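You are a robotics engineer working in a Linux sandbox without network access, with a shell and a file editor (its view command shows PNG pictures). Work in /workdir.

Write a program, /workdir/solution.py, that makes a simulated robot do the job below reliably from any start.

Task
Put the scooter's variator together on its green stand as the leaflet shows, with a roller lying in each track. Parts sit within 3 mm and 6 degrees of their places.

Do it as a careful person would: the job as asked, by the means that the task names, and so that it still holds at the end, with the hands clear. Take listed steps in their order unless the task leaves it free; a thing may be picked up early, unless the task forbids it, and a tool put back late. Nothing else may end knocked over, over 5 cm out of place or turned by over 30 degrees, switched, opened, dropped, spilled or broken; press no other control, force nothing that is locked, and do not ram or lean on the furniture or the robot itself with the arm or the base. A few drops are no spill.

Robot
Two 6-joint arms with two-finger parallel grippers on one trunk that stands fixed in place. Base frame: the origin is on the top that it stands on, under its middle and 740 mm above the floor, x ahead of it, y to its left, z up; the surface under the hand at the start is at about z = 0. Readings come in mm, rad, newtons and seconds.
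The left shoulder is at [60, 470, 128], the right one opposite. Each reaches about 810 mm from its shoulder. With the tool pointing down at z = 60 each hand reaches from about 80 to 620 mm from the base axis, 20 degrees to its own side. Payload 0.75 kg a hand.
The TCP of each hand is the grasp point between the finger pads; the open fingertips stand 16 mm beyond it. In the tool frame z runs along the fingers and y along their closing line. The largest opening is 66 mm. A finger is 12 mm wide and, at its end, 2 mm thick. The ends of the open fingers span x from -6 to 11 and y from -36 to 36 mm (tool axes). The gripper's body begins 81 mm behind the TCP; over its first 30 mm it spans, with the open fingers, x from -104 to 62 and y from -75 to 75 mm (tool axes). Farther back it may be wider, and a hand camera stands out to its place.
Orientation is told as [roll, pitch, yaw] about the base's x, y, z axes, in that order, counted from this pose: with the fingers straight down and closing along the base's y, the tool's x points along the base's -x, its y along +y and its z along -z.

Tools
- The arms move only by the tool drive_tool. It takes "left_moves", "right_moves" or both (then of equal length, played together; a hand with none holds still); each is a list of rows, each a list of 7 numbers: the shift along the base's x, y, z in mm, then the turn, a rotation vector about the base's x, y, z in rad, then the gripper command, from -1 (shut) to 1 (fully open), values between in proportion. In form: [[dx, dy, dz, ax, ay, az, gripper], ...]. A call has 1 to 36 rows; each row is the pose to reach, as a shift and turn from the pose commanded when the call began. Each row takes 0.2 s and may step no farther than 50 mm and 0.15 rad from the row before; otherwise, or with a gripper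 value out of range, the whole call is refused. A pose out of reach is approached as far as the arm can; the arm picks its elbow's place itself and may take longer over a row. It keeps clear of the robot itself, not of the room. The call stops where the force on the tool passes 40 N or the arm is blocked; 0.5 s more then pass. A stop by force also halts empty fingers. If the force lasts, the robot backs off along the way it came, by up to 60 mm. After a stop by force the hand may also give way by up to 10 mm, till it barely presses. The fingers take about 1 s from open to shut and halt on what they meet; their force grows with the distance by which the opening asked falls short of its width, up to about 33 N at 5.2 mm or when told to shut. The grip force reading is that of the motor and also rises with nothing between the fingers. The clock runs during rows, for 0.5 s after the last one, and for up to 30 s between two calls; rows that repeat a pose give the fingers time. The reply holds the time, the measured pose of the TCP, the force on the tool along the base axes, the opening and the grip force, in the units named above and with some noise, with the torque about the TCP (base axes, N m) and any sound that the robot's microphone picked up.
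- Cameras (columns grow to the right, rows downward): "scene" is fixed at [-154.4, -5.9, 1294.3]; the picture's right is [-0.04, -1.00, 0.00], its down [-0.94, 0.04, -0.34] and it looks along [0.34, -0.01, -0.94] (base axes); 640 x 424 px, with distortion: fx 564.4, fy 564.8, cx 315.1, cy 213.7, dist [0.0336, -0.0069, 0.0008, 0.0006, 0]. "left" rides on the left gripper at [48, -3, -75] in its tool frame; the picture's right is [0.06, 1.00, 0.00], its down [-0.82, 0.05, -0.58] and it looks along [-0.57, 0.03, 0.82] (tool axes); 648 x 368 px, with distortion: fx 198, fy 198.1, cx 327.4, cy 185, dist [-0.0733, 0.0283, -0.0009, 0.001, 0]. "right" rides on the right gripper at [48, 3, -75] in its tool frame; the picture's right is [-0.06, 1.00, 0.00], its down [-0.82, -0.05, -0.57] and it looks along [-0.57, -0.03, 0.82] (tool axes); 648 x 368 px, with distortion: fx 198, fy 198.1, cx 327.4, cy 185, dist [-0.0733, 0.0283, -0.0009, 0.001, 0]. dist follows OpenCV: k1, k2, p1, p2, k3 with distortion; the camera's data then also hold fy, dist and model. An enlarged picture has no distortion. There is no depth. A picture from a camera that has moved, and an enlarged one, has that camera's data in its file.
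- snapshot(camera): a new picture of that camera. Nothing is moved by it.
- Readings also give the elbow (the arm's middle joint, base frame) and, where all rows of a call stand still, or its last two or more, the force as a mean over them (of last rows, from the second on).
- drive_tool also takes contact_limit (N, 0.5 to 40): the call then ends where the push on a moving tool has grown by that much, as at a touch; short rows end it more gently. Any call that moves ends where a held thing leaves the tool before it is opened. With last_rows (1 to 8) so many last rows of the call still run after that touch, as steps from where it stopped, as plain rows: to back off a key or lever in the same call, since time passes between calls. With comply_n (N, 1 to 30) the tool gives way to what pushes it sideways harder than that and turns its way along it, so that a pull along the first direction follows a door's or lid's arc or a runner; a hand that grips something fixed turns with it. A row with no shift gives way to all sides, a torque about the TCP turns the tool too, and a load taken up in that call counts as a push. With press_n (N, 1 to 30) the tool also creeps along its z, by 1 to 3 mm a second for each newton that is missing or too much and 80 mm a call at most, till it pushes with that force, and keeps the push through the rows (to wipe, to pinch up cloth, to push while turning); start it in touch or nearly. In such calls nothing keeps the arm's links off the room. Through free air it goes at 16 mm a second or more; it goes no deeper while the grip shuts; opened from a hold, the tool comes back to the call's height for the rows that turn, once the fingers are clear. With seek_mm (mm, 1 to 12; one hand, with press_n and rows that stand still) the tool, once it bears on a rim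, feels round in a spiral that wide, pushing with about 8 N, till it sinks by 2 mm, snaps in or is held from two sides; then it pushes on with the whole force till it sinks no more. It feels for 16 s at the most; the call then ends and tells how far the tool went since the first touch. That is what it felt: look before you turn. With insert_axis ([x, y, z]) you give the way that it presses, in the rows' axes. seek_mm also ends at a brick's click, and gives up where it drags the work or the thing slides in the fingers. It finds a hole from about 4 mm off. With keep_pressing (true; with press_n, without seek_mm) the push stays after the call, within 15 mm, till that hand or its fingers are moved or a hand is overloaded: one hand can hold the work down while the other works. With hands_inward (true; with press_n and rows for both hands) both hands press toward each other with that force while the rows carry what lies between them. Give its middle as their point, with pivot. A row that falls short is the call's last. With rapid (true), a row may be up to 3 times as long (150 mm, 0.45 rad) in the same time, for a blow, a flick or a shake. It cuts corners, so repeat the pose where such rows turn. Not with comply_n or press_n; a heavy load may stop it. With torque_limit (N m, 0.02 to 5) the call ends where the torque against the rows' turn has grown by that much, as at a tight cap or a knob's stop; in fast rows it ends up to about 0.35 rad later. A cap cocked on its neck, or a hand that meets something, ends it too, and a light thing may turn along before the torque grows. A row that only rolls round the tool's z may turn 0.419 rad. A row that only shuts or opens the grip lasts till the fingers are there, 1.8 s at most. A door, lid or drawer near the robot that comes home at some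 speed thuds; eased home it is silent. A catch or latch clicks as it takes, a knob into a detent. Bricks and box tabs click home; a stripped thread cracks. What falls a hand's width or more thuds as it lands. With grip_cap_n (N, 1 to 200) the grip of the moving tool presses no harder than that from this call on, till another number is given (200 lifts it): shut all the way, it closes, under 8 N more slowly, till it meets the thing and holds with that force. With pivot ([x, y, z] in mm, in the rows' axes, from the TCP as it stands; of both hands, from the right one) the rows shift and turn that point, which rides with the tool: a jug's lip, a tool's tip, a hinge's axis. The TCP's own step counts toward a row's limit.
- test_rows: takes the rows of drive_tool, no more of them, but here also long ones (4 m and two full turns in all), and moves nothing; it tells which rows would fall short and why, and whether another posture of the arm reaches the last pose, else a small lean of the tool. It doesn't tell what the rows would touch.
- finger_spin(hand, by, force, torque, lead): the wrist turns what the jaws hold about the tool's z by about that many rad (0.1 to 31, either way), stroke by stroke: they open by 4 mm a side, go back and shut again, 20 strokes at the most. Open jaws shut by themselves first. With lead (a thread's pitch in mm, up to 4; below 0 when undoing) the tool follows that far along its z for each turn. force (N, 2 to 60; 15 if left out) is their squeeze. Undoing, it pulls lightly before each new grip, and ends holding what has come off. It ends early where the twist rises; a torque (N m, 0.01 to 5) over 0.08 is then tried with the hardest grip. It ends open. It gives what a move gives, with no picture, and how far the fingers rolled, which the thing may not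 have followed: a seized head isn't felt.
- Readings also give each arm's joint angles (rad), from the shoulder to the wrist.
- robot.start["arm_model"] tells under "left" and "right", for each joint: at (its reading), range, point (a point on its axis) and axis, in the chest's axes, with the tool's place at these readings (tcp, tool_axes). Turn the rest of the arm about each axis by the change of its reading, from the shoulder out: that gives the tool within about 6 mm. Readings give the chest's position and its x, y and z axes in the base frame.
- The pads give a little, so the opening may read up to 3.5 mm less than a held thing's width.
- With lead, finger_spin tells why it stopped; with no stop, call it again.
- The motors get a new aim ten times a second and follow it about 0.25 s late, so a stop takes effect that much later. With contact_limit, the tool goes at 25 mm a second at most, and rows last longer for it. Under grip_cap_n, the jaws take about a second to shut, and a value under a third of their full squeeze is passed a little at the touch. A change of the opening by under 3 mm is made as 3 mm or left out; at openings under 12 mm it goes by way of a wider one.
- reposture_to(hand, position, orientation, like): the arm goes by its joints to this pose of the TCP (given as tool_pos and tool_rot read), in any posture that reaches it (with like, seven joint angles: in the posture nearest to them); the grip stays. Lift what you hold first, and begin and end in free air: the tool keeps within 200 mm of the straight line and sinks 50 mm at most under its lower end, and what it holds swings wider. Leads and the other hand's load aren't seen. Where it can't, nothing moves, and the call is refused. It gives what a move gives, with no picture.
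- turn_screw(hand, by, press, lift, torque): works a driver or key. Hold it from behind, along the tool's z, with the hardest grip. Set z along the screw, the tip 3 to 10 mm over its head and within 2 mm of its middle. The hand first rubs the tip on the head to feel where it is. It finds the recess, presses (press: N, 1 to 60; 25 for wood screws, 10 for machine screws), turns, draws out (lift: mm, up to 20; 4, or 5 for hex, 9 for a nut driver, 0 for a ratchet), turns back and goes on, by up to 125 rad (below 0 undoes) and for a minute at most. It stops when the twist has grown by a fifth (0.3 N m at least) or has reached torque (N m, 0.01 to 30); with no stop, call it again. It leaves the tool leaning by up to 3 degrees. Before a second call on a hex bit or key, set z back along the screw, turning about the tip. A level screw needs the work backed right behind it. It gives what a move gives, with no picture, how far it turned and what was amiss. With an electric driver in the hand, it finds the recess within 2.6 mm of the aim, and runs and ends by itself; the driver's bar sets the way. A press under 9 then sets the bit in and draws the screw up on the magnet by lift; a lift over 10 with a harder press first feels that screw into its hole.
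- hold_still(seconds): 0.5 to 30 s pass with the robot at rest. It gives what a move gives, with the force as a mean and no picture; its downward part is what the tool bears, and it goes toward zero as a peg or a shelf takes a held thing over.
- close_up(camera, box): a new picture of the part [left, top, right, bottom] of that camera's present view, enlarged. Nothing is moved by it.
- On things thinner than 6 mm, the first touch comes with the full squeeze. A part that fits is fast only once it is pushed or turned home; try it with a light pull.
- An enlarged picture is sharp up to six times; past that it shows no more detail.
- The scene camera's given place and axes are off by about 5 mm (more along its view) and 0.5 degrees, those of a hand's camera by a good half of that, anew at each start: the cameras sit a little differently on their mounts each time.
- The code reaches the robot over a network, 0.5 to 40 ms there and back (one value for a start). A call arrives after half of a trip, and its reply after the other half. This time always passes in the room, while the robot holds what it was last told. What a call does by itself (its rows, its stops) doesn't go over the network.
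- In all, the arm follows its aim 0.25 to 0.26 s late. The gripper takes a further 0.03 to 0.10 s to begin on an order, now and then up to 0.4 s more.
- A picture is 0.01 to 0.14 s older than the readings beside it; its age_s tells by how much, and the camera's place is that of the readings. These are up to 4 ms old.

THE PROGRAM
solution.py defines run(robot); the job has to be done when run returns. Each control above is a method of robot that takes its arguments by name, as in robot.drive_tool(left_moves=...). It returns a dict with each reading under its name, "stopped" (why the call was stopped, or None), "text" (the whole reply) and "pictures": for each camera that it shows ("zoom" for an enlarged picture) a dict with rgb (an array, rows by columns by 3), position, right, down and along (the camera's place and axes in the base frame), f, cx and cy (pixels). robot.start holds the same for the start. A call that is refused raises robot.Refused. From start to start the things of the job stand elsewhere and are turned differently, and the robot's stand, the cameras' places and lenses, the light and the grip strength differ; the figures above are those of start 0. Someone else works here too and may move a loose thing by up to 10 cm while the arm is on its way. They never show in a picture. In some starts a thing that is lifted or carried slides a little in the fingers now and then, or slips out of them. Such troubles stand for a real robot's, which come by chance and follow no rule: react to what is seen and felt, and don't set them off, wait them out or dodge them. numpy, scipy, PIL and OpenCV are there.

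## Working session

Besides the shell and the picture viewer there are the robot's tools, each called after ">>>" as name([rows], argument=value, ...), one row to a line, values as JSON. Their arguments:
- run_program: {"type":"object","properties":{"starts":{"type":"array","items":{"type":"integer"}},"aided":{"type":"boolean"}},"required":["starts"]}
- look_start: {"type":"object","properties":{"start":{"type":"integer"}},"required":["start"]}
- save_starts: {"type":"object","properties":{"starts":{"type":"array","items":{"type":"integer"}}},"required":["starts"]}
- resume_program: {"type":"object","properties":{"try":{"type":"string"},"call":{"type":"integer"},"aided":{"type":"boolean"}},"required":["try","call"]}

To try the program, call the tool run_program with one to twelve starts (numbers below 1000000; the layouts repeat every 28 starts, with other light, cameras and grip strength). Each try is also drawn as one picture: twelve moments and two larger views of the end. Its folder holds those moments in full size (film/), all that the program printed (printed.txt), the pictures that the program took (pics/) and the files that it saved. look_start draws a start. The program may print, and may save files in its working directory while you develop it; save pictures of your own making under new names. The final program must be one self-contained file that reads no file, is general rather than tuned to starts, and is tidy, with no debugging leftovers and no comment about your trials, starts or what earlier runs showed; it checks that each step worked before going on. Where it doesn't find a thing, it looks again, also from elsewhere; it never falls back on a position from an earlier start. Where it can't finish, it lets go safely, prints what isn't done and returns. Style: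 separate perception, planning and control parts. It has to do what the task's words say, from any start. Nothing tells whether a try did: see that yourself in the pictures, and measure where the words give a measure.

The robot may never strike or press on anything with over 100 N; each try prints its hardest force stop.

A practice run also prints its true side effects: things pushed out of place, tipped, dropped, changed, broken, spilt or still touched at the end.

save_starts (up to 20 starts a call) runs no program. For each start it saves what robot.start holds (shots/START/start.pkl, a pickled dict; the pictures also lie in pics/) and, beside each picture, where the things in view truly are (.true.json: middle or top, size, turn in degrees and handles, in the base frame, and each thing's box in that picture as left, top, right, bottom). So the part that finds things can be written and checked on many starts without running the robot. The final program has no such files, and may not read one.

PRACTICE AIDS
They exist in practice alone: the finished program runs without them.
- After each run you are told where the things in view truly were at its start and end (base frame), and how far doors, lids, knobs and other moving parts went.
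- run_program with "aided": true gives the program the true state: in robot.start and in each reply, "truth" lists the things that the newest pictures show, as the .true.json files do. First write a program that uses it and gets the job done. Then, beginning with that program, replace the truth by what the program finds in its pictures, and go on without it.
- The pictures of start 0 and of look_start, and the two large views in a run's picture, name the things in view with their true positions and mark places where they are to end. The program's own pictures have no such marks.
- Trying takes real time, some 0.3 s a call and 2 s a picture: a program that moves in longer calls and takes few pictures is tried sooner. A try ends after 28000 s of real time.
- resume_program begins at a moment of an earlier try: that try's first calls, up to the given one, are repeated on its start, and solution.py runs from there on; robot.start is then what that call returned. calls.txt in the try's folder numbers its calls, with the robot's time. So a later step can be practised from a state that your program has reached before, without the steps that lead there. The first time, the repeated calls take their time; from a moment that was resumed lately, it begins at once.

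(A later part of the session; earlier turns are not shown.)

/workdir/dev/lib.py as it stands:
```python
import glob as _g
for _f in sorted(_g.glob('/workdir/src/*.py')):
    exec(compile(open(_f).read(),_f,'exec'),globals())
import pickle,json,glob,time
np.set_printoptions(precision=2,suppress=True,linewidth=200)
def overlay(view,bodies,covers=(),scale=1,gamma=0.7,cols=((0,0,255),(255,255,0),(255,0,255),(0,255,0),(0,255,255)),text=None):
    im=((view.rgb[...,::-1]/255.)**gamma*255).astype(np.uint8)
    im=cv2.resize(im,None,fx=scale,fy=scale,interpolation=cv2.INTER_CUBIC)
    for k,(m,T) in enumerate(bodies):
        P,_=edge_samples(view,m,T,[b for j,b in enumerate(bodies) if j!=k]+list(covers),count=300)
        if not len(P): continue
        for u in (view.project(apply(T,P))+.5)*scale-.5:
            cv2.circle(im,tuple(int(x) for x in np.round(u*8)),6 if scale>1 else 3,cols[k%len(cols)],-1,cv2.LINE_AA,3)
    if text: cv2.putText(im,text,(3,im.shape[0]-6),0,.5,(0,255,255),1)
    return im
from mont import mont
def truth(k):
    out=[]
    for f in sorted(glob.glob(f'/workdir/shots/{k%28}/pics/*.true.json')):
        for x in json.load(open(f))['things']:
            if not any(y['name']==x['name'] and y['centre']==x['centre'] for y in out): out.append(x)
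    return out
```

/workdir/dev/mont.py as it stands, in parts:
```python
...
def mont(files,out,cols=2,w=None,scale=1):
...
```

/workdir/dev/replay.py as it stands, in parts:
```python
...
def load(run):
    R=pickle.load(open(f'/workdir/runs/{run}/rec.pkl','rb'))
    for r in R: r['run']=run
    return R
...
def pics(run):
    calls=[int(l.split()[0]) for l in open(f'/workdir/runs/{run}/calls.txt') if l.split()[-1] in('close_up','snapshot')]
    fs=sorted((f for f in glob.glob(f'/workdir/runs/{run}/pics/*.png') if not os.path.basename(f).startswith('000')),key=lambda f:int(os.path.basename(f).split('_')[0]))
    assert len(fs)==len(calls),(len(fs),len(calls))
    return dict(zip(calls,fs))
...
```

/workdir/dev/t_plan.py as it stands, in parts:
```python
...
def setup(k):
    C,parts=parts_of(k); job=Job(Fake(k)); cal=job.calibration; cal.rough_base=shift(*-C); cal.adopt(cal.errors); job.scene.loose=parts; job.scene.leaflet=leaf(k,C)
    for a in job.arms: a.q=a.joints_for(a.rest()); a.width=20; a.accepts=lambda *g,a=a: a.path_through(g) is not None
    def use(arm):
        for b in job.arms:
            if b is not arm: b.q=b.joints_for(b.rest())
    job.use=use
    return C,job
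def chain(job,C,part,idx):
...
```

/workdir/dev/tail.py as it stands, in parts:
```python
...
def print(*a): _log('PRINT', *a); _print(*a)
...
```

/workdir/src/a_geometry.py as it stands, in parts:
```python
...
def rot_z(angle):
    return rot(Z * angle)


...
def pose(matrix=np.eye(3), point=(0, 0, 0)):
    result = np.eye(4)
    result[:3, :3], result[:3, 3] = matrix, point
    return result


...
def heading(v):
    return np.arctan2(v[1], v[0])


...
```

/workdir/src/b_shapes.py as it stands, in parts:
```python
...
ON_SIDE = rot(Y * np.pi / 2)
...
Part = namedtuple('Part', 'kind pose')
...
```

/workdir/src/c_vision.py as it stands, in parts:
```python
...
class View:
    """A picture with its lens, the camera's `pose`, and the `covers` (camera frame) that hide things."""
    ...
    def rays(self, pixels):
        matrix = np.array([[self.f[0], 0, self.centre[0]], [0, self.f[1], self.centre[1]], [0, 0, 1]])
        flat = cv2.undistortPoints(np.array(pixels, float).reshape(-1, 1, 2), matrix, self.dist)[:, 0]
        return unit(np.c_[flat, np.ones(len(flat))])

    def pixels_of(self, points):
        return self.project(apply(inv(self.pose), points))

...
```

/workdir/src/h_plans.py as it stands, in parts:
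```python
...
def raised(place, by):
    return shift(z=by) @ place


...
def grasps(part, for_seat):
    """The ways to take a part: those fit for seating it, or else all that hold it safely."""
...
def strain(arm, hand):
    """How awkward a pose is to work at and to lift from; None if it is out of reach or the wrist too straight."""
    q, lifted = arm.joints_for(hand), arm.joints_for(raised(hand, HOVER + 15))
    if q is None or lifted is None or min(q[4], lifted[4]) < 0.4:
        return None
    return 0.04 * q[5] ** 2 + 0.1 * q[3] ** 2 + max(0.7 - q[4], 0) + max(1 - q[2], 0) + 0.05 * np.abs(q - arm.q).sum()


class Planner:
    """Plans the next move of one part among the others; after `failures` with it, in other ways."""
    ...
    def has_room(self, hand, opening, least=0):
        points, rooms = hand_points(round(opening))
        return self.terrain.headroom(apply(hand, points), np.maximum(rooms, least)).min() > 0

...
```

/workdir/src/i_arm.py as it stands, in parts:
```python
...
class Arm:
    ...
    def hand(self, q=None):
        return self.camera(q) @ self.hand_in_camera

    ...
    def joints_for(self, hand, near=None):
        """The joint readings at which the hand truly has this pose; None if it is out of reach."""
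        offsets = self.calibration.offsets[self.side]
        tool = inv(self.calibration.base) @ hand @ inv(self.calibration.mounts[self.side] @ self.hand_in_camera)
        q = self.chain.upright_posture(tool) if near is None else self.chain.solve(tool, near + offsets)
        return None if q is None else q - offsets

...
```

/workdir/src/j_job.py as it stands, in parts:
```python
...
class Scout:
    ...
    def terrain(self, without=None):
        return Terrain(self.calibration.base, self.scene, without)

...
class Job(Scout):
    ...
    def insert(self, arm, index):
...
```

>>> run_program(starts=[275,276,281,283,284,285,286,287,288,289,290,291])

```text
start 275: the program ran to its end; ended at 719 s after 474 calls; force stops 0; side effects: none; picture: runs/044_start275/film.png
truly, at the start (base frame, mm): pulley boss middle [179.0, -210.0, 11.0], turned 90.0 degrees; roller weight middle [123.0, 15.0, 9.0], turned -72.0 degrees; roller weight middle [129.0, -81.0, 9.0], turned -33.0 degrees; roller weight middle [183.0, 175.0, 7.0], turned 114.0 degrees; roller weight middle [217.0, -75.0, 18.0], turned 170.0 degrees; roller weight middle [162.0, 60.0, 9.0], turned 38.0 degrees; roller weight middle [291.0, 174.0, 18.0], turned -180.0 degrees; slide piece middle [430.0, -199.0, 17.0], turned 20.0 degrees; slide piece middle [404.0, 85.0, 17.0], turned -91.0 degrees; slide piece middle [467.0, 207.0, 17.0], turned -32.0 degrees; ramp plate middle [310.0, -295.0, 23.0], turned -90.0 degrees; thrust collar middle [441.0, -24.0, 13.0], turned -13.0 degrees; variator pulley middle [325.0, -80.0, 47.0], turned -90.0 degrees; variator job board middle [340.0, -80.0, 15.0], turned -90.0 degrees; leaflet middle [609.0, -14.0, 133.0], turned -89.0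 degrees
truly, at the end (base frame, mm): pulley boss middle [325.0, -80.0, 44.0], turned 8.0 degrees; roller weight middle [313.0, -59.0, 54.0], turned 119.0 degrees; roller weight middle [312.0, -102.0, 54.0], turned -120.0 degrees; roller weight middle [337.0, -59.0, 54.0], turned -120.0 degrees; roller weight middle [299.0, -81.0, 54.0], turned 0.0 degrees; roller weight middle [337.0, -101.0, 54.0], turned -60.0 degrees; slide piece middle [356.0, -62.0, 62.0], turned 30.0 degrees; slide piece middle [294.0, -63.0, 62.0], turned 150.0 degrees; slide piece middle [325.0, -115.0, 62.0], turned -90.0 degrees; ramp plate middle [325.0, -80.0, 69.0], turned -90.0 degrees; thrust collar middle [325.0, -80.0, 78.0], turned -21.0 degrees; yellow cloth middle [304.0, -577.0, 20.0], its own corners [[372.0, -480.0, 1.0], [299.0, -541.0, 1.0], [166.0, -579.0, 1.0], [406.0, -653.0, 1.0]], 32% lying open; variator pulley middle [325.0, -80.0, 47.0], turned -90.0 degrees; variator job board middle [340.0, -80.0, 15.0], turned -90.0 degrees
Setback: a roller is not where it was
The variator is put together.

start 276: the program ran to its end; ended at 1073 s after 847 calls; force stops 0; side effects: none; picture: runs/044_start276/film.png
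truly, at the start (base frame, mm): pulley boss middle [224.0, -55.0, 28.0], turned -77.0 degrees; roller weight middle [143.0, -19.0, 9.0], turned 160.0 degrees; roller weight middle [173.0, -189.0, 9.0], turned 70.0 degrees; roller weight middle [345.0, 84.0, 18.0], turned -76.0 degrees; roller weight middle [131.0, -281.0, 9.0], turned -174.0 degrees; roller weight middle [170.0, -69.0, 9.0], turned 33.0 degrees; roller weight middle [215.0, 93.0, 18.0], turned -146.0 degrees; slide piece middle [447.0, -243.0, 17.0], turned -130.0 degrees; slide piece middle [518.0, 80.0, 8.0], turned 139.0 degrees; slide piece middle [477.0, 177.0, 8.0], turned -99.0 degrees; ramp plate middle [310.0, -395.0, 23.0], turned -90.0 degrees; thrust collar middle [369.0, -39.0, 13.0], turned -148.0 degrees; variator pulley middle [325.0, -180.0, 47.0], turned -90.0 degrees; variator job board middle [340.0, -180.0, 15.0], turned -90.0 degrees; leaflet middle [613.0, -238.0, 133.0], turned -94.0 degrees
truly, at the end (base frame, mm): pulley boss middle [325.0, -180.0, 44.0], turned -108.0 degrees; roller weight middle [313.0, -159.0, 54.0], turned 120.0 degrees; roller weight middle [349.0, -180.0, 54.0], turned 0.0 degrees; roller weight middle [313.0, -201.0, 54.0], turned -120.0 degrees; roller weight middle [110.0, -350.0, 9.0], turned 108.0 degrees; roller weight middle [337.0, -158.0, 54.0], turned 60.0 degrees; roller weight middle [301.0, -180.0, 54.0], turned -180.0 degrees; slide piece middle [447.0, -243.0, 17.0], turned -130.0 degrees; slide piece middle [518.0, 80.0, 8.0], turned 139.0 degrees; slide piece middle [477.0, 177.0, 8.0], turned -99.0 degrees; ramp plate middle [310.0, -395.0, 23.0], turned -90.0 degrees; thrust collar middle [369.0, -39.0, 13.0], turned -148.0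 degrees; variator pulley middle [325.0, -180.0, 47.0], turned -90.0 degrees; variator job board middle [340.0, -180.0, 15.0], turned -90.0 degrees; yellow cloth middle [304.0, -678.0, 20.0], its own corners [[371.0, -580.0, 1.0], [299.0, -641.0, 1.0], [166.0, -679.0, 1.0], [406.0, -753.0, 1.0]], 32% lying open; leaflet middle [613.0, -238.0, 133.0], turned -94.0 degrees
Setback: a roller is not where it was
Setback: there is no way to take a roller
Setback: there is no way to take a roller
Setback: there is no way to take a roller
Setback: there is no way to take a roller
Setback: no loose roller is in sight
Setback: there is no way to take a roller
Setback: there is no way to take a roller
Setback: there is no way to take a roller
Setback: no loose roller is in sight
Setback: there is no way to take a roller
Setback: there is no way to take a roller
Setback: there is no way to take a roller
Setback: no loose roller is in sight
Not done; still to be fitted: roller, slide, slide, slide, plate, collar

start 281: the program ran to its end; ended at 562 s after 385 calls; force stops 0; side effects: none; picture: runs/044_start281/film.png
truly, at the start (base frame, mm): pulley boss middle [136.0, -41.0, 19.0], turned -134.0 degrees; roller weight middle [308.0, -76.0, 18.0], turned -45.0 degrees; roller weight middle [122.0, 36.0, 9.0], turned -18.0 degrees; roller weight middle [331.0, 91.0, 18.0], turned 0.0 degrees; roller weight middle [102.0, -85.0, 9.0], turned -157.0 degrees; roller weight middle [51.0, -103.0, 9.0], turned -172.0 degrees; roller weight middle [290.0, 68.0, 18.0], turned -34.0 degrees; slide piece middle [342.0, -4.0, 17.0], turned 112.0 degrees; slide piece middle [426.0, 105.0, 17.0], turned -126.0 degrees; slide piece middle [458.0, 44.0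, 17.0], turned -104.0 degrees; ramp plate middle [310.0, -395.0, 23.0], turned -90.0 degrees; thrust collar middle [464.0, -75.0, 13.0], turned 69.0 degrees; variator pulley middle [325.0, -180.0, 47.0], turned -90.0 degrees; variator job board middle [340.0, -180.0, 15.0], turned -90.0 degrees; leaflet middle [603.0, -186.0, 133.0], turned -91.0 degrees
truly, at the end (base frame, mm): roller weight middle [313.0, -159.0, 54.0], turned -60.0 degrees; roller weight middle [337.0, -201.0, 54.0], turned -60.0 degrees; roller weight middle [312.0, -202.0, 54.0], turned -120.0 degrees; slide piece middle [355.0, -163.0, 62.0], turned 30.0 degrees; slide piece middle [324.0, -215.0, 62.0], turned -90.0 degrees; slide piece middle [294.0, -162.0, 62.0], turned 150.0 degrees; ramp plate middle [324.0, -180.0, 69.0], turned -91.0 degrees; thrust collar middle [324.0, -180.0, 78.0], turned 70.0 degrees; variator pulley middle [324.0, -180.0, 47.0], turned -90.0 degrees; variator job board middle [340.0, -180.0, 15.0], turned -90.0 degrees; yellow cloth middle [304.0, -678.0, 20.0], its own corners [[371.0, -580.0, 1.0], [299.0, -641.0, 1.0], [166.0, -679.0, 1.0], [406.0, -753.0, 1.0]], 32% lying open; leaflet middle [603.0, -186.0, 133.0], turned -91.0 degrees
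The variator is put together.

start 283: the program ran to its end; ended at 555 s after 404 calls; force stops 0; side effects: none; picture: runs/044_start283/film.png
truly, at the start (base frame, mm): pulley boss middle [149.0, -111.0, 19.0], turned -71.0 degrees; roller weight middle [282.0, -313.0, 18.0], turned 131.0 degrees; roller weight middle [190.0, -1.0, 9.0], turned -121.0 degrees; roller weight middle [284.0, 82.0, 18.0], turned -153.0 degrees; roller weight middle [226.0, -121.0, 18.0], turned -137.0 degrees; roller weight middle [223.0, -228.0, 18.0], turned 148.0 degrees; roller weight middle [207.0, 86.0, 18.0], turned -60.0 degrees; slide piece middle [440.0, -68.0, 17.0], turned -167.0 degrees; slide piece middle [455.0, 84.0, 17.0], turned 25.0 degrees; slide piece middle [362.0, 99.0, 17.0], turned 42.0 degrees; ramp plate middle [310.0, -395.0, 23.0], turned -90.0 degrees; thrust collar middle [445.0, -103.0, 13.0], turned -5.0 degrees; variator pulley middle [325.0, -180.0, 47.0], turned -90.0 degrees; variator job board middle [340.0, -180.0, 15.0], turned -90.0 degrees; leaflet middle [620.0, -141.0, 133.0], turned -88.0 degrees
truly, at the end (base frame, mm): roller weight middle [350.0, -180.0, 54.0], turned -180.0 degrees; roller weight middle [300.0, -180.0, 54.0], turned 180.0 degrees; roller weight middle [337.0, -201.0, 54.0], turned -60.0 degrees; roller weight middle [313.0, -159.0, 54.0], turned -60.0 degrees; roller weight middle [337.0, -159.0, 54.0], turned -120.0 degrees; roller weight middle [312.0, -202.0, 54.0], turned -119.0 degrees; slide piece middle [295.0, -162.0, 62.0], turned 150.0 degrees; slide piece middle [325.0, -215.0, 62.0], turned -90.0 degrees; slide piece middle [356.0, -162.0, 62.0], turned 30.0 degrees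; ramp plate middle [325.0, -180.0, 69.0], turned -91.0 degrees; thrust collar middle [325.0, -180.0, 78.0], turned -5.0 degrees; variator pulley middle [325.0, -180.0, 47.0], turned -90.0 degrees; variator job board middle [340.0, -180.0, 15.0], turned -90.0 degrees; yellow cloth middle [304.0, -677.0, 20.0], its own corners [[372.0, -580.0, 1.0], [300.0, -641.0, 1.0], [166.0, -679.0, 1.0], [406.0, -753.0, 1.0]], 32% lying open; leaflet middle [620.0, -141.0, 133.0], turned -88.0 degrees
Setback: the fingers missed a slide
Setback: a slide is not where it was
Setback: the right arm was stopped: stopped in row 3 (right hand): the held thing left the tool; the commanded pose is now the measured one
The variator is put together.

start 284: the program ran to its end; ended at 601 s after 396 calls; force stops 0; side effects: none; picture: runs/044_start284/film.png
truly, at the start (base frame, mm): pulley boss middle [160.0, -240.0, 19.0], turned 133.0 degrees; roller weight middle [217.0, -319.0, 18.0], turned -115.0 degrees; roller weight middle [158.0, 5.0, 9.0], turned 89.0 degrees; roller weight middle [235.0, 107.0, 18.0], turned -48.0 degrees; roller weight middle [155.0, 51.0, 9.0], turned -112.0 degrees; roller weight middle [110.0, -177.0, 9.0], turned -31.0 degrees; roller weight middle [347.0, 97.0, 18.0], turned -168.0 degrees; slide piece middle [436.0, -140.0, 17.0], turned 82.0 degrees; slide piece middle [458.0, 64.0, 17.0], turned 40.0 degrees; slide piece middle [361.0, 70.0, 17.0], turned -15.0 degrees; ramp plate middle [310.0, -395.0, 23.0], turned -90.0 degrees; thrust collar middle [434.0, -365.0, 13.0], turned -117.0 degrees; variator pulley middle [325.0, -180.0, 47.0], turned -90.0 degrees; variator job board middle [340.0, -180.0, 15.0],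 turned -90.0 degrees; leaflet middle [605.0, -207.0, 133.0], turned -89.0 degrees
truly, at the end (base frame, mm): roller weight middle [349.0, -180.0, 54.0], turned -180.0 degrees; roller weight middle [312.0, -159.0, 54.0], turned 120.0 degrees; roller weight middle [312.0, -202.0, 54.0], turned -120.0 degrees; roller weight middle [300.0, -181.0, 54.0], turned -180.0 degrees; roller weight middle [337.0, -201.0, 54.0], turned 120.0 degrees; slide piece middle [355.0, -162.0, 62.0], turned 30.0 degrees; slide piece middle [324.0, -216.0, 62.0], turned -90.0 degrees; slide piece middle [294.0, -162.0, 62.0], turned 150.0 degrees; ramp plate middle [325.0, -180.0, 69.0], turned -90.0 degrees; thrust collar middle [325.0, -180.0, 78.0], turned -87.0 degrees; variator pulley middle [325.0, -180.0, 47.0], turned -90.0 degrees; variator job board middle [340.0, -180.0, 15.0], turned -90.0 degrees; yellow cloth middle [304.0, -677.0, 20.0], its own corners [[372.0, -580.0, 1.0], [300.0, -641.0, 1.0], [166.0, -679.0, 1.0], [406.0, -753.0, 1.0]], 32% lying open; leaflet middle [605.0, -207.0, 133.0], turned -89.0 degrees
The variator is put together.

start 285: the program ran to its end; ended at 612 s after 397 calls; force stops 0; side effects: none; picture: runs/044_start285/film.png
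truly, at the start (base frame, mm): pulley boss middle [207.0, -38.0, 28.0], turned -35.0 degrees; roller weight middle [207.0, -202.0, 18.0], turned 140.0 degrees; roller weight middle [253.0, 37.0, 18.0], turned 136.0 degrees; roller weight middle [355.0, 130.0, 18.0], turned 115.0 degrees; roller weight middle [155.0, -92.0, 9.0], turned -153.0 degrees; roller weight middle [164.0, 17.0, 9.0], turned -146.0 degrees; roller weight middle [173.0, 138.0, 7.0], turned -103.0 degrees; slide piece middle [429.0, -212.0, 17.0], turned 47.0 degrees; slide piece middle [405.0, 96.0, 17.0], turned -104.0 degrees; slide piece middle [358.0, 32.0, 17.0], turned 1.0 degrees; ramp plate middle [310.0, -345.0, 23.0], turned -90.0 degrees; thrust collar middle [420.0, -294.0, 13.0], turned 96.0 degrees; variator pulley middle [325.0, -130.0, 47.0], turned -90.0 degrees; variator job board middle [340.0, -130.0, 15.0], turned -90.0 degrees; leaflet middle [621.0, -134.0, 133.0], turned -87.0 degrees
truly, at the end (base frame, mm): pulley boss middle [325.0, -130.0, 44.0], turned -66.0 degrees; roller weight middle [350.0, -130.0, 54.0], turned 0.0 degrees; roller weight middle [300.0, -130.0, 54.0], turned 0.0 degrees; roller weight middle [338.0, -152.0, 54.0], turned 119.0 degrees; roller weight middle [313.0, -109.0, 54.0], turned -60.0 degrees; roller weight middle [312.0, -152.0, 54.0], turned -120.0 degrees; slide piece middle [355.0, -113.0, 62.0], turned 30.0 degrees; slide piece middle [325.0, -165.0, 62.0], turned -90.0 degrees; slide piece middle [294.0, -112.0, 62.0], turned 149.0 degrees; ramp plate middle [325.0, -130.0, 69.0], turned -90.0 degrees; thrust collar middle [325.0, -130.0, 78.0], turned 129.0 degrees; yellow cloth middle [304.0, -628.0, 20.0], its own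 corners [[371.0, -530.0, 1.0], [299.0, -591.0, 1.0], [166.0, -629.0, 1.0], [406.0, -703.0, 1.0]], 32% lying open; variator pulley middle [325.0, -130.0, 47.0], turned -90.0 degrees; variator job board middle [340.0, -130.0, 15.0], turned -90.0 degrees; leaflet middle [621.0, -134.0, 133.0], turned -87.0 degrees
The variator is put together.

start 286: the program ran to its end; ended at 652 s after 425 calls; force stops 0; side effects: none; picture: runs/044_start286/film.png
truly, at the start (base frame, mm): pulley boss middle [220.0, -257.0, 28.0], turned -136.0 degrees; roller weight middle [119.0, 11.0, 9.0], turned 92.0 degrees; roller weight middle [216.0, -64.0, 18.0], turned 50.0 degrees; roller weight middle [247.0, 196.0, 18.0], turned 71.0 degrees; roller weight middle [132.0, -152.0, 9.0], turned -113.0 degrees; roller weight middle [269.0, 144.0, 18.0], turned -90.0 degrees; roller weight middle [263.0, 241.0, 9.0], turned -12.0 degrees; slide piece middle [452.0, 26.0, 17.0], turned 17.0 degrees; slide piece middle [388.0, 86.0, 17.0], turned -60.0 degrees; ramp plate middle [310.0, -295.0, 23.0], turned -90.0 degrees; thrust collar middle [404.0, -266.0, 13.0], turned 80.0 degrees; variator pulley middle [325.0, -80.0, 47.0], turned -90.0 degrees; variator job board middle [340.0, -80.0, 15.0], turned -90.0 degrees; leaflet middle [608.0, -33.0, 133.0], turned -86.0 degrees
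truly, at the end (base frame, mm): pulley boss middle [325.0, -80.0, 44.0], turned -138.0 degrees; roller weight middle [313.0, -59.0, 54.0], turned 121.0 degrees; roller weight middle [337.0, -58.0, 54.0], turned 60.0 degrees; roller weight middle [312.0, -102.0, 54.0], turned 60.0 degrees; roller weight middle [349.0, -80.0, 54.0], turned 180.0 degrees; roller weight middle [300.0, -80.0, 54.0], turned 180.0 degrees; roller weight middle [337.0, -101.0, 54.0], turned -60.0 degrees; slide piece middle [355.0, -62.0, 62.0], turned 30.0 degrees; slide piece middle [325.0, -115.0, 62.0], turned -90.0 degrees; slide piece middle [294.0, -62.0, 62.0], turned 150.0 degrees; ramp plate middle [325.0, -80.0, 69.0], turned -90.0 degrees; thrust collar middle [325.0, -80.0, 78.0], turned 114.0 degrees; yellow cloth middle [304.0, -578.0, 20.0], its own corners [[371.0, -480.0, 1.0], [299.0, -541.0, 1.0], [166.0, -579.0, 1.0], [406.0, -653.0, 1.0]], 32% lying open; variator pulley middle [325.0, -80.0, 47.0], turned -90.0 degrees; variator job board middle [340.0, -80.0, 15.0], turned -90.0 degrees
The variator is put together.

start 287: the program ran to its end; ended at 559 s after 390 calls; force stops 0; side effects: none; picture: runs/044_start287/film.png
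truly, at the start (base frame, mm): pulley boss middle [245.0, -49.0, 29.0], turned -20.0 degrees; roller weight middle [186.0, -102.0, 7.0], turned 116.0 degrees; roller weight middle [296.0, 53.0, 18.0], turned 162.0 degrees; roller weight middle [250.0, 75.0, 18.0], turned -90.0 degrees; roller weight middle [164.0, -209.0, 9.0], turned 23.0 degrees; roller weight middle [215.0, -253.0, 18.0], turned 138.0 degrees; roller weight middle [296.0, 93.0, 18.0], turned -90.0 degrees; slide piece middle [450.0, -312.0, 17.0], turned 29.0 degrees; slide piece middle [397.0, -14.0, 17.0], turned 101.0 degrees; slide piece middle [427.0, 110.0, 17.0], turned 171.0 degrees; ramp plate middle [310.0, -395.0, 23.0], turned -90.0 degrees; thrust collar middle [366.0, -290.0, 13.0], turned 2.0 degrees; variator pulley middle [325.0, -180.0, 47.0], turned -90.0 degrees; variator job board middle [340.0, -180.0, 15.0], turned -90.0 degrees; leaflet middle [600.0, -147.0, 133.0], turned -87.0 degrees
truly, at the end (base frame, mm): pulley boss middle [325.0, -180.0, 44.0], turned -29.0 degrees; roller weight middle [313.0, -159.0, 54.0], turned -60.0 degrees; roller weight middle [312.0, -202.0, 54.0], turned 60.0 degrees; roller weight middle [300.0, -180.0, 54.0], turned 180.0 degrees; roller weight middle [336.0, -159.0, 54.0], turned 60.0 degrees; roller weight middle [350.0, -180.0, 54.0], turned 0.0 degrees; roller weight middle [337.0, -201.0, 54.0], turned -60.0 degrees; slide piece middle [355.0, -162.0, 62.0], turned 30.0 degrees; slide piece middle [294.0, -162.0, 62.0], turned 150.0 degrees; slide piece middle [325.0, -215.0, 62.0], turned -90.0 degrees; ramp plate middle [325.0, -179.0, 69.0], turned -90.0 degrees; thrust collar middle [325.0, -180.0, 78.0], turned 36.0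 degrees; variator pulley middle [325.0, -180.0, 47.0], turned -90.0 degrees; variator job board middle [340.0, -180.0, 15.0], turned -90.0 degrees; yellow cloth middle [304.0, -677.0, 20.0], its own corners [[372.0, -580.0, 1.0], [300.0, -641.0, 1.0], [166.0, -679.0, 1.0], [406.0, -753.0, 1.0]], 32% lying open; leaflet middle [600.0, -147.0, 133.0], turned -87.0 degrees
Setback: a roller is not where it was
The variator is put together.

start 288: the program ran to its end; ended at 656 s after 418 calls; force stops 0; side effects: none; picture: runs/044_start288/film.png
truly, at the start (base frame, mm): pulley boss middle [170.0, 24.0, 19.0], turned 159.0 degrees; roller weight middle [75.0, -36.0, 9.0], turned -2.0 degrees; roller weight middle [284.0, 115.0, 18.0], turned -94.0 degrees; roller weight middle [250.0, 175.0, 18.0], turned -90.0 degrees; roller weight middle [150.0, -185.0, 9.0], turned 125.0 degrees; roller weight middle [240.0, 23.0, 18.0], turned -71.0 degrees; roller weight middle [345.0, 172.0, 18.0], turned 120.0 degrees; slide piece middle [458.0, -68.0, 17.0], turned -169.0 degrees; slide piece middle [428.0, 106.0, 17.0], turned -83.0 degrees; ramp plate middle [310.0, -295.0, 23.0], turned -90.0 degrees; thrust collar middle [428.0, -206.0, 13.0], turned -176.0 degrees; variator pulley middle [325.0, -80.0, 47.0], turned -90.0 degrees; variator job board middle [340.0, -80.0, 15.0], turned -90.0 degrees; leaflet middle [603.0, -129.0, 133.0], turned -89.0 degrees
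truly, at the end (base frame, mm): roller weight middle [300.0, -80.0, 54.0], turned -180.0 degrees; roller weight middle [337.0, -102.0, 54.0], turned -60.0 degrees; roller weight middle [313.0, -58.0, 54.0], turned -60.0 degrees; roller weight middle [312.0, -101.0, 54.0], turned 60.0 degrees; slide piece middle [355.0, -63.0, 62.0], turned 30.0 degrees; slide piece middle [325.0, -116.0, 62.0], turned -90.0 degrees; slide piece middle [294.0, -62.0, 62.0], turned 150.0 degrees; ramp plate middle [325.0, -79.0, 69.0], turned -90.0 degrees; thrust collar middle [325.0, -80.0, 78.0], turned -146.0 degrees; yellow cloth middle [304.0, -578.0, 20.0], its own corners [[371.0, -480.0, 1.0], [299.0, -541.0, 1.0], [166.0, -579.0, 1.0], [406.0, -653.0, 1.0]], 32% lying open; variator pulley middle [325.0, -80.0, 47.0], turned -90.0 degrees; variator job board middle [340.0, -80.0, 15.0], turned -90.0 degrees; leaflet middle [603.0, -129.0, 133.0], turned -89.0 degrees
Setback: the fingers do not get round a roller
The variator is put together.

start 289: the program ran to its end; ended at 633 s after 416 calls; force stops 0; side effects: none; picture: runs/044_start289/film.png
truly, at the start (base frame, mm): pulley boss middle [212.0, -157.0, 28.0], turned 123.0 degrees; roller weight middle [241.0, -238.0, 18.0], turned 166.0 degrees; roller weight middle [286.0, 128.0, 18.0], turned -78.0 degrees; roller weight middle [338.0, 264.0, 9.0], turned 57.0 degrees; roller weight middle [170.0, 17.0, 9.0], turned 174.0 degrees; roller weight middle [167.0, 158.0, 9.0], turned -128.0 degrees; roller weight middle [288.0, 207.0, 18.0], turned 5.0 degrees; slide piece middle [488.0, 67.0, 8.0], turned 83.0 degrees; slide piece middle [397.0, 136.0, 17.0], turned -117.0 degrees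; slide piece middle [396.0, 82.0, 17.0], turned 14.0 degrees; ramp plate middle [310.0, -295.0, 23.0], turned -90.0 degrees; thrust collar middle [347.0, -210.0, 13.0], turned 18.0 degrees; variator pulley middle [325.0, -80.0, 47.0], turned -90.0 degrees; variator job board middle [340.0, -80.0, 15.0], turned -90.0 degrees; leaflet middle [619.0, -81.0, 133.0], turned -87.0 degrees
truly, at the end (base frame, mm): pulley boss middle [325.0, -80.0, 44.0], turned 121.0 degrees; roller weight middle [350.0, -81.0, 54.0], turned 180.0 degrees; roller weight middle [301.0, -81.0, 54.0], turned 180.0 degrees; roller weight middle [338.0, -102.0, 54.0], turned -60.0 degrees; roller weight middle [312.0, -58.0, 54.0], turned -60.0 degrees; roller weight middle [312.0, -102.0, 54.0], turned 60.0 degrees; slide piece middle [294.0, -62.0, 62.0], turned 150.0 degrees; slide piece middle [325.0, -115.0, 62.0], turned -90.0 degrees; slide piece middle [356.0, -62.0, 62.0], turned 29.0 degrees; ramp plate middle [325.0, -80.0, 69.0], turned -91.0 degrees; thrust collar middle [325.0, -80.0, 78.0], turned 45.0 degrees; yellow cloth middle [304.0, -578.0, 20.0], its own corners [[371.0, -480.0, 1.0], [299.0, -541.0, 1.0], [166.0, -579.0, 1.0], [406.0, -653.0, 1.0]], 32% lying open; variator pulley middle [325.0, -80.0, 47.0], turned -90.0 degrees; variator job board middle [340.0, -80.0, 15.0], turned -90.0 degrees
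The variator is put together.

start 290: the program ran to its end; ended at 701 s after 437 calls; force stops 0; side effects: none; picture: runs/044_start290/film.png
truly, at the start (base frame, mm): pulley boss middle [234.0, 63.0, 29.0], turned -94.0 degrees; roller weight middle [214.0, -59.0, 18.0], turned -48.0 degrees; roller weight middle [185.0, -1.0, 7.0], turned 122.0 degrees; roller weight middle [195.0, 212.0, 9.0], turned 65.0 degrees; roller weight middle [183.0, -164.0, 7.0], turned -57.0 degrees; roller weight middle [173.0, 159.0, 9.0], turned 18.0 degrees; roller weight middle [241.0, 196.0, 18.0], turned -59.0 degrees; slide piece middle [433.0, 39.0, 17.0], turned 151.0 degrees; slide piece middle [443.0, 209.0, 17.0], turned -158.0 degrees; slide piece middle [365.0, 149.0, 17.0], turned -122.0 degrees; ramp plate middle [310.0, -295.0, 23.0], turned -90.0 degrees; thrust collar middle [364.0, -221.0, 13.0], turned -173.0 degrees; yellow cloth middle [304.0, -578.0, 20.0], its own corners [[371.0, -480.0, 1.0], [299.0, -541.0, 1.0], [166.0, -579.0, 1.0], [406.0, -653.0, 1.0]], 32% lying open; variator pulley middle [325.0, -80.0, 47.0], turned -90.0 degrees; variator job board middle [340.0, -80.0, 15.0], turned -90.0 degrees
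truly, at the end (base frame, mm): pulley boss middle [325.0, -80.0, 44.0], turned -107.0 degrees; roller weight middle [312.0, -59.0, 54.0], turned 120.0 degrees; roller weight middle [337.0, -101.0, 54.0], turned 120.0 degrees; roller weight middle [312.0, -102.0, 54.0], turned -120.0 degrees; slide piece middle [355.0, -63.0, 62.0], turned 30.0 degrees; slide piece middle [325.0, -115.0, 62.0], turned -90.0 degrees; slide piece middle [294.0, -62.0, 62.0], turned 150.0 degrees; ramp plate middle [325.0, -80.0, 69.0], turned -90.0 degrees; thrust collar middle [325.0, -80.0, 78.0], turned -150.0 degrees; yellow cloth middle [304.0, -578.0, 20.0], its own corners [[371.0, -480.0, 1.0], [299.0, -541.0, 1.0], [166.0, -579.0, 1.0], [406.0, -653.0, 1.0]], 32% lying open; variator pulley middle [325.0, -80.0, 47.0], turned -90.0 degrees; variator job board middle [340.0, -80.0, 15.0], turned -90.0 degrees
The variator is put together.

start 291: the program ran to its end; ended at 574 s after 387 calls; force stops 0; side effects: none; picture: runs/044_start291/film.png
truly, at the start (base frame, mm): pulley boss middle [288.0, -76.0, 28.0], turned -23.0 degrees; roller weight middle [216.0, -263.0, 18.0], turned -6.0 degrees; roller weight middle [169.0, -226.0, 9.0], turned 86.0 degrees; roller weight middle [247.0, 104.0, 18.0], turned 170.0 degrees; roller weight middle [60.0, -100.0, 9.0], turned -65.0 degrees; roller weight middle [127.0, -128.0, 9.0], turned -130.0 degrees; roller weight middle [315.0, 75.0, 18.0], turned -90.0 degrees; slide piece middle [369.0, -282.0, 17.0], turned 112.0 degrees; slide piece middle [405.0, 59.0, 17.0], turned 77.0 degrees; ramp plate middle [310.0, -395.0, 23.0], turned -90.0 degrees; thrust collar middle [437.0, -355.0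, 13.0], turned 64.0 degrees; variator pulley middle [325.0, -180.0, 47.0], turned -90.0 degrees; variator job board middle [340.0, -180.0, 15.0], turned -90.0 degrees; leaflet middle [591.0, -232.0, 133.0], turned -89.0 degrees
truly, at the end (base frame, mm): pulley boss middle [325.0, -180.0, 44.0], turned -17.0 degrees; roller weight middle [350.0, -180.0, 54.0], turned 0.0 degrees; roller weight middle [337.0, -158.0, 54.0], turned 60.0 degrees; roller weight middle [337.0, -201.0, 54.0], turned 118.0 degrees; roller weight middle [313.0, -201.0, 54.0], turned -119.0 degrees; slide piece middle [356.0, -162.0, 62.0], turned 30.0 degrees; slide piece middle [295.0, -162.0, 62.0], turned 150.0 degrees; slide piece middle [325.0, -215.0, 62.0], turned -90.0 degrees; ramp plate middle [325.0, -179.0, 69.0], turned -90.0 degrees; thrust collar middle [325.0, -180.0, 78.0], turned 92.0 degrees; variator pulley middle [325.0, -180.0, 47.0], turned -90.0 degrees; variator job board middle [340.0, -180.0, 15.0], turned -90.0 degrees; yellow cloth middle [304.0, -677.0, 20.0], its own corners [[372.0, -580.0, 1.0], [300.0, -641.0, 1.0], [166.0, -679.0, 1.0], [406.0, -753.0, 1.0]], 32% lying open; leaflet middle [591.0, -232.0, 133.0], turned -89.0 degrees
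The variator is put together.
```

```bash
cd /workdir && grep -n "rec roller.*-> (\|PRINT\|test_rows" runs/044_start276/log.txt | sed -n 8,24p | cut -c1-150; cat src/e_chain.py; cd dev; python - <<'EOF'
from replay import *
R=load('044_start276'); ns=[r['view']['n'] for r in R if r['op']=='rec' and r['out'] is not None and r['out'][1,3]<-150 and r['kind']=='roller']; print(ns)
P=pics('044_start276'); 
ims=[cv2.imread('/workdir/runs/044_start276/pics/000_scene.png')]+[cv2.imread(P[n]) for n in ns[:2]]
ims[0]=cv2.resize(ims[0][150:424,330:640],None,fx=2,fy=2,interpolation=cv2.INTER_CUBIC)[:372*2]
ims=[cv2.resize(i,(648,372)) if k else cv2.copyMakeBorder(cv2.resize(i,(420,372)),0,0,0,228,0) for k,i in enumerate(ims)]
mont(ims,'/tmp/a.png',3,scale=0.8)
EOF
```

```text
64: 87    90 PRINT Setback: a roller is not where it was
66: 94    98 rec roller (-214,-173,14) -> (-216.3,-169.5,8.7) z(0.9,0.3,-0.0) yaw -162 fit 0.79 246 col 0.91
67: 94    98 PRINT Setback: there is no way to take a roller
68: 99   101 rec roller (-216,-174,14) -> (-217.5,-168.9,8.2) z(0.9,0.3,-0.0) yaw -177 fit 0.59 413 col 0.95
69: 99   101 PRINT Setback: there is no way to take a roller
70:104   104 rec roller (-217,-175,14) -> (-217.6,-168.8,7.6) z(0.9,0.3,-0.0) yaw 137 fit 0.60 409 col 0.93
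93:125   132 PRINT Setback: there is no way to take a roller
95:132   139 rec roller (-217,-175,14) -> (-217.0,-168.4,7.3) z(1.0,0.3,0.0) yaw 37 fit 0.60 400 col 0.94
121:155   175 PRINT Setback: there is no way to take a roller
264:520   665 PRINT Setback: no loose roller is in sight
265:526   670 rec roller (-216,-174,14) -> (-217.7,-169.0,8.6) z(0.9,0.3,-0.0) yaw -172 fit 0.60 411 col 0.93
266:526   670 PRINT Setback: there is no way to take a roller
267:531   673 rec roller (-217,-175,14) -> (-216.9,-168.9,7.5) z(1.0,0.3,0.0) yaw 15 fit 0.61 379 col 0.93
268:531   673 PRINT Setback: there is no way to take a roller
269:536   676 rec roller (-216,-175,14) -> (-217.3,-168.9,7.8) z(0.9,0.3,-0.0) yaw -140 fit 0.58 401 col 0.95
270:536   676 PRINT Setback: there is no way to take a roller
308:683   868 PRINT Setback: no loose roller is in sight
# ----------------------------------------------------------------------------------------------
# Kinematics
# ----------------------------------------------------------------------------------------------

SIDES = ('right', 'left')
JOINTS = [0, 1, 3, 4, 5, 6]
DOWN = np.diag([-1., 1., -1.])


def read_pose(reply, side):
    matrix = Rotation.from_euler('xyz', reply[side + '_tool_rot']).as_matrix() @ DOWN
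    return pose(matrix, reply[side + '_tool_pos'])


class Chain:
    """One arm's six joints, from the robot's own model of them."""

    def __init__(self, start, side):
        model = start['arm_model'][side]
        chest = shift(*start['chest position'])
        self.side = side
        self.at, self.limits = np.array(model['at'])[JOINTS], np.array(model['range'])[JOINTS]
        self.points, self.axes = apply(chest, model['point'])[JOINTS], unit(np.array(model['axis'])[JOINTS])
        self.tool = chest @ pose(orthonormal(np.transpose(model['tool_axes'])), model['tcp'])
        self.wrist = inv(self.tool) @ np.r_[self.points[4], 1]
        self.crosses = np.array([np.cross(np.eye(3), axis) for axis in self.axes])

    def frames(self, q):
        """The tool's pose, and a point on each joint's axis with that axis."""
        angles = (q - self.at)[:, None, None]
        turns = np.eye(3) + np.sin(angles) * self.crosses + (1 - np.cos(angles)) * self.crosses @ self.crosses
        matrix, origin, points, axes = np.eye(3), np.zeros(3), np.empty((6, 3)), np.empty((6, 3))
        for j, turn in enumerate(turns):
            points[j], axes[j] = matrix @ self.points[j] + origin, matrix @ self.axes[j]
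            matrix = matrix @ turn
            origin = points[j] - matrix @ self.points[j]
        return pose(matrix, origin) @ self.tool, points, axes

    def forward(self, q):
        return self.frames(q)[0]

    def jacobian(self, q, offset=np.eye(4)):
        """The pose `offset` on the tool, and how it turns (first three rows) and shifts with each joint."""
        tool, points, axes = self.frames(q)
        place = tool @ offset
        return place, np.r_[axes.T, np.cross(axes, place[:3, 3] - points).T]

    def solve(self, goal, q):
        """The joints for a tool pose, in the posture of q; None where there are none."""
        for _ in range(30):
            place, jacobian = self.jacobian(q)
            step = np.linalg.solve(jacobian, np.r_[rotvec(goal @ inv(place)), goal[:3, 3] - place[:3, 3]])
            size = np.abs(step).max()
            q = q + step * min(1, 0.5 / max(size, 1e-9))
            if size < 1e-4:
                return q
        return None

    def upright_posture(self, goal):
        """The joints for a tool pose with the elbow up, the wrist bent and all well within their ranges; else None."""
        wrist = goal @ self.wrist
        offset = wrist[:3] - self.points[1]
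        upper, fore = np.linalg.norm(np.diff(self.points[[1, 2, 4]], axis=0), axis=1)
        if not 0.3 < np.linalg.norm(offset) / (upper + fore) < 0.975:
            return None
        azimuth = heading(offset)
        q = self.solve(goal, np.array([azimuth, 0.3, 1.3, 0, 1.5, wrap(azimuth - heading(goal[:, 1]) + np.pi / 2)]))
        if q is None:
            return None
        q = wrap(q)
        return q if q[4] > 0.1 and np.all((q > self.limits[:, 0] + 0.12) & (q < self.limits[:, 1] - 0.12)) else None

    def joints_of(self, reply):
        """The joint readings, sharpened by the finer reading of the tool's place."""
        q = np.array(reply[self.side + '_joint angles'])[JOINTS]
        read, (place, jacobian) = read_pose(reply, self.side), self.jacobian(q)
        weighted = jacobian.T * np.repeat([1 / 0.0007 ** 2, 1 / 0.12 ** 2], 3)
        error = np.r_[rotvec(read @ inv(place)), read[:3, 3] - place[:3, 3]]
        return q + np.linalg.solve(weighted @ jacobian + np.eye(6) / 0.0006 ** 2, weighted @ error)
[94, 99, 104, 132, 526, 531, 536, 689, 694, 699]
```

View /tmp/a.png

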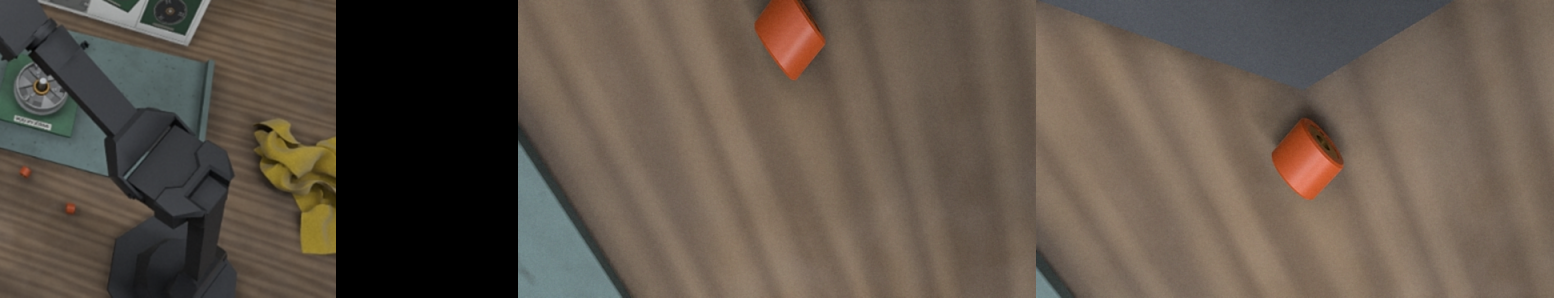

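```bash
cd /workdir/dev && python - <<'EOF'
from replay import *
run='044_start276'; P=pics(run); R=load(run)
ims=[]
for n in (96,98,102,103,130,131):
    k=min(P,key=lambda c:abs(c-n)); im=cv2.imread(P[k]); im=((im/255.)**.7*255).astype(np.uint8); cv2.putText(im,f'{k}',(5,15),0,0.55,(255,255,0),1); ims.append(im)
mont(ims,'/tmp/a.png',2,scale=1)
EOF
python - <<'EOF'
import sys; sys.path.insert(0,'/workdir/dev')
from t_plan import *
C,job=setup(24); a=job.arms[0]; print(a.chain.limits.T, a.chain.points)
part=Part('roller',pose(rot_z(0.31)@ON_SIDE,np.array([110,-350,9])-C)); job.scene.loose=[part]
pl=Planner(job.arms,job.terrain(part),part)
import collections
for g in grasps(part,True):
    if g.opening-g.width>8: print('%4.0f %4.0f'%(np.degrees(g.lean),np.degrees(heading(g.hand[:,1]))),'room',pl.has_room(g.hand,g.opening),a.joints_for(g.hand),a.joints_for(raised(g.hand,39)) is not None,strain(a,g.hand))
EOF
```

```text
[[-3.05 -1.82  0.03 -3.05 -1.83 -3.05]
 [ 3.05  1.22  3.11  3.05  2.2   3.05]] [[  60.  -470.1   80. ]
 [  60.  -470.1  128. ]
 [ 128.8 -349.3  400.5]
 [ 224.3 -181.4  452.4]
 [ 272.   -97.5  478.4]
 [ 270.9  -99.3  373.7]]
   0 -162 room False None True None
  10 -162 room False None False None
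 -10 -162 room False [ 1.34 -0.36  2.7  -0.11  0.95 -0.47] True 0.1767030576094852
  20 -162 room False None False None
 -20 -162 room False [ 1.44 -0.21  2.62 -0.17  1.05 -0.34] True 0.1738193524663328
  30 -162 room False None False None
 -30 -162 room False [ 1.5  -0.05  2.53 -0.2   1.16 -0.25] True 0.17197589301663205
  40 -162 room False None False None
 -40 -162 room False [ 1.55  0.1   2.45 -0.22  1.27 -0.19] True 0.17023858492583127
  45 -162 room False None False None
 -45 -162 room False [ 1.56  0.18  2.41 -0.23  1.32 -0.17] True 0.16934711358769997
  50 -162 room False None False None
 -50 -162 room False [ 1.58  0.25  2.37 -0.24  1.38 -0.15] True 0.16844084061531767
   0   18 room False None True None
  10   18 room False [ 1.31 -0.4   2.73 -0.11  0.97  2.64] True 0.5268842935004869
 -10   18 room False None False None
  20   18 room False [ 1.42 -0.25  2.64 -0.18  1.07  2.79] True 0.5711254458009458
 -20   18 room False None False None
  30   18 room False [ 1.49 -0.09  2.56 -0.21  1.17  2.88] True 0.6011028994411323
 -30   18 room False None False None
  40   18 room False None True None
 -40   18 room False None False None
  45   18 room False None True None
 -45   18 room False None False None
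  50   18 room False None False None
 -50   18 room False None False None
```

View /tmp/a.png

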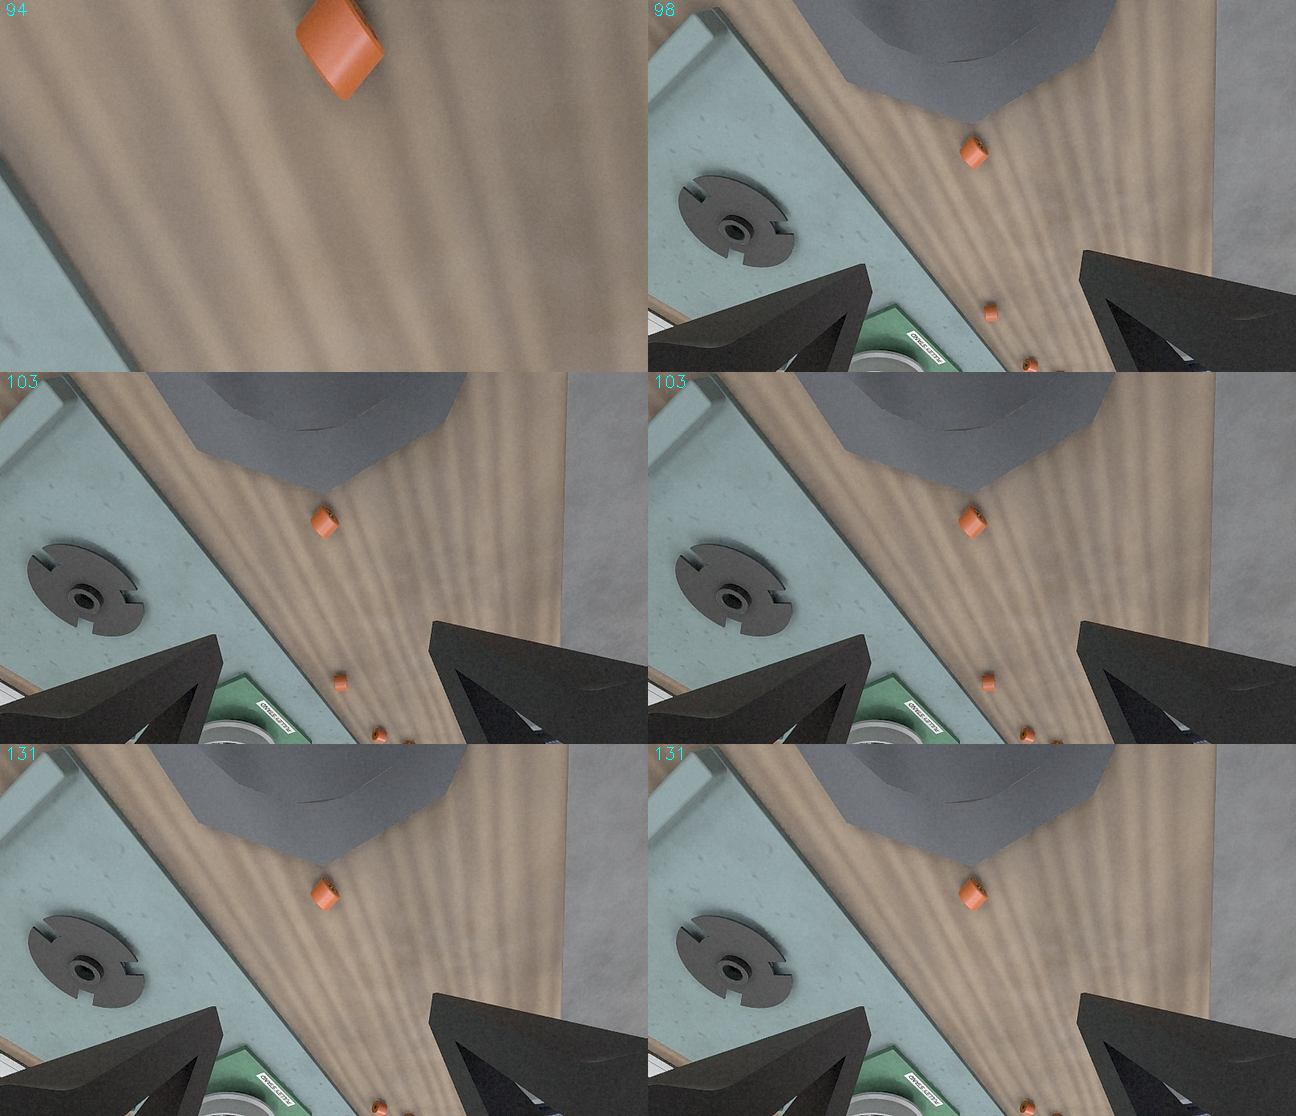

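```bash
cd /workdir/dev && python - <<'EOF'
from replay import *
run='044_start276'; P=pics(run); R=load(run); C=np.array([325,-180,0.])
r=[r for r in R if r['view']['n']==104][0]
j=json.load(open(P[103][:-4]+'.json')); j['rgb']=cv2.imread(P[103])[...,::-1].copy(); v=View(j); v.pose=r['view']['pose']
for px in ((326,121),(198,79),(446,52)):
    d=v.pose[:3,:3]@v.rays([px])[0]; s=''
    for h in (0,6,12,20):
        p=v.pose[:3,3]+d*(h-v.pose[2,3])/d[2]+C; o=p[:2]-[60,-470]; s+=' | h%d r %.0f az %.0f'%(h,np.hypot(*o),np.degrees(heading(o)))
    print(px,s)
st=pickle.load(open('/workdir/shots/24/start.pkl','rb')); v=View(st['pictures']['scene'])
im=((v.rgb[...,::-1]/255.)**.6*255).astype(np.uint8); im=cv2.resize(im,None,fx=5,fy=5,interpolation=cv2.INTER_CUBIC)
for y in (-470,470):
  for rr,h,c in ((112,12,(0,0,255)),(70,80,(0,255,255))):
    for a in np.radians(np.arange(22.5,360,45)):
        u=(v.pixels_of(np.array([60+rr*np.cos(a),y+rr*np.sin(a),h]))+.5)*5; cv2.circle(im,tuple(int(x) for x in u),3,c,-1)
cv2.imwrite('/tmp/a.png',np.hstack([im[1400:,200:1000],im[1400:,2100:2900]]))
EOF
```

```text
(326, 121)  | h0 r 114 az 70 | h6 r 112 az 70 | h12 r 110 az 70 | h20 r 107 az 70
(198, 79)  | h0 r 112 az 24 | h6 r 110 az 24 | h12 r 108 az 24 | h20 r 105 az 25
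(446, 52)  | h0 r 117 az 114 | h6 r 115 az 113 | h12 r 113 az 113 | h20 r 110 az 113
```

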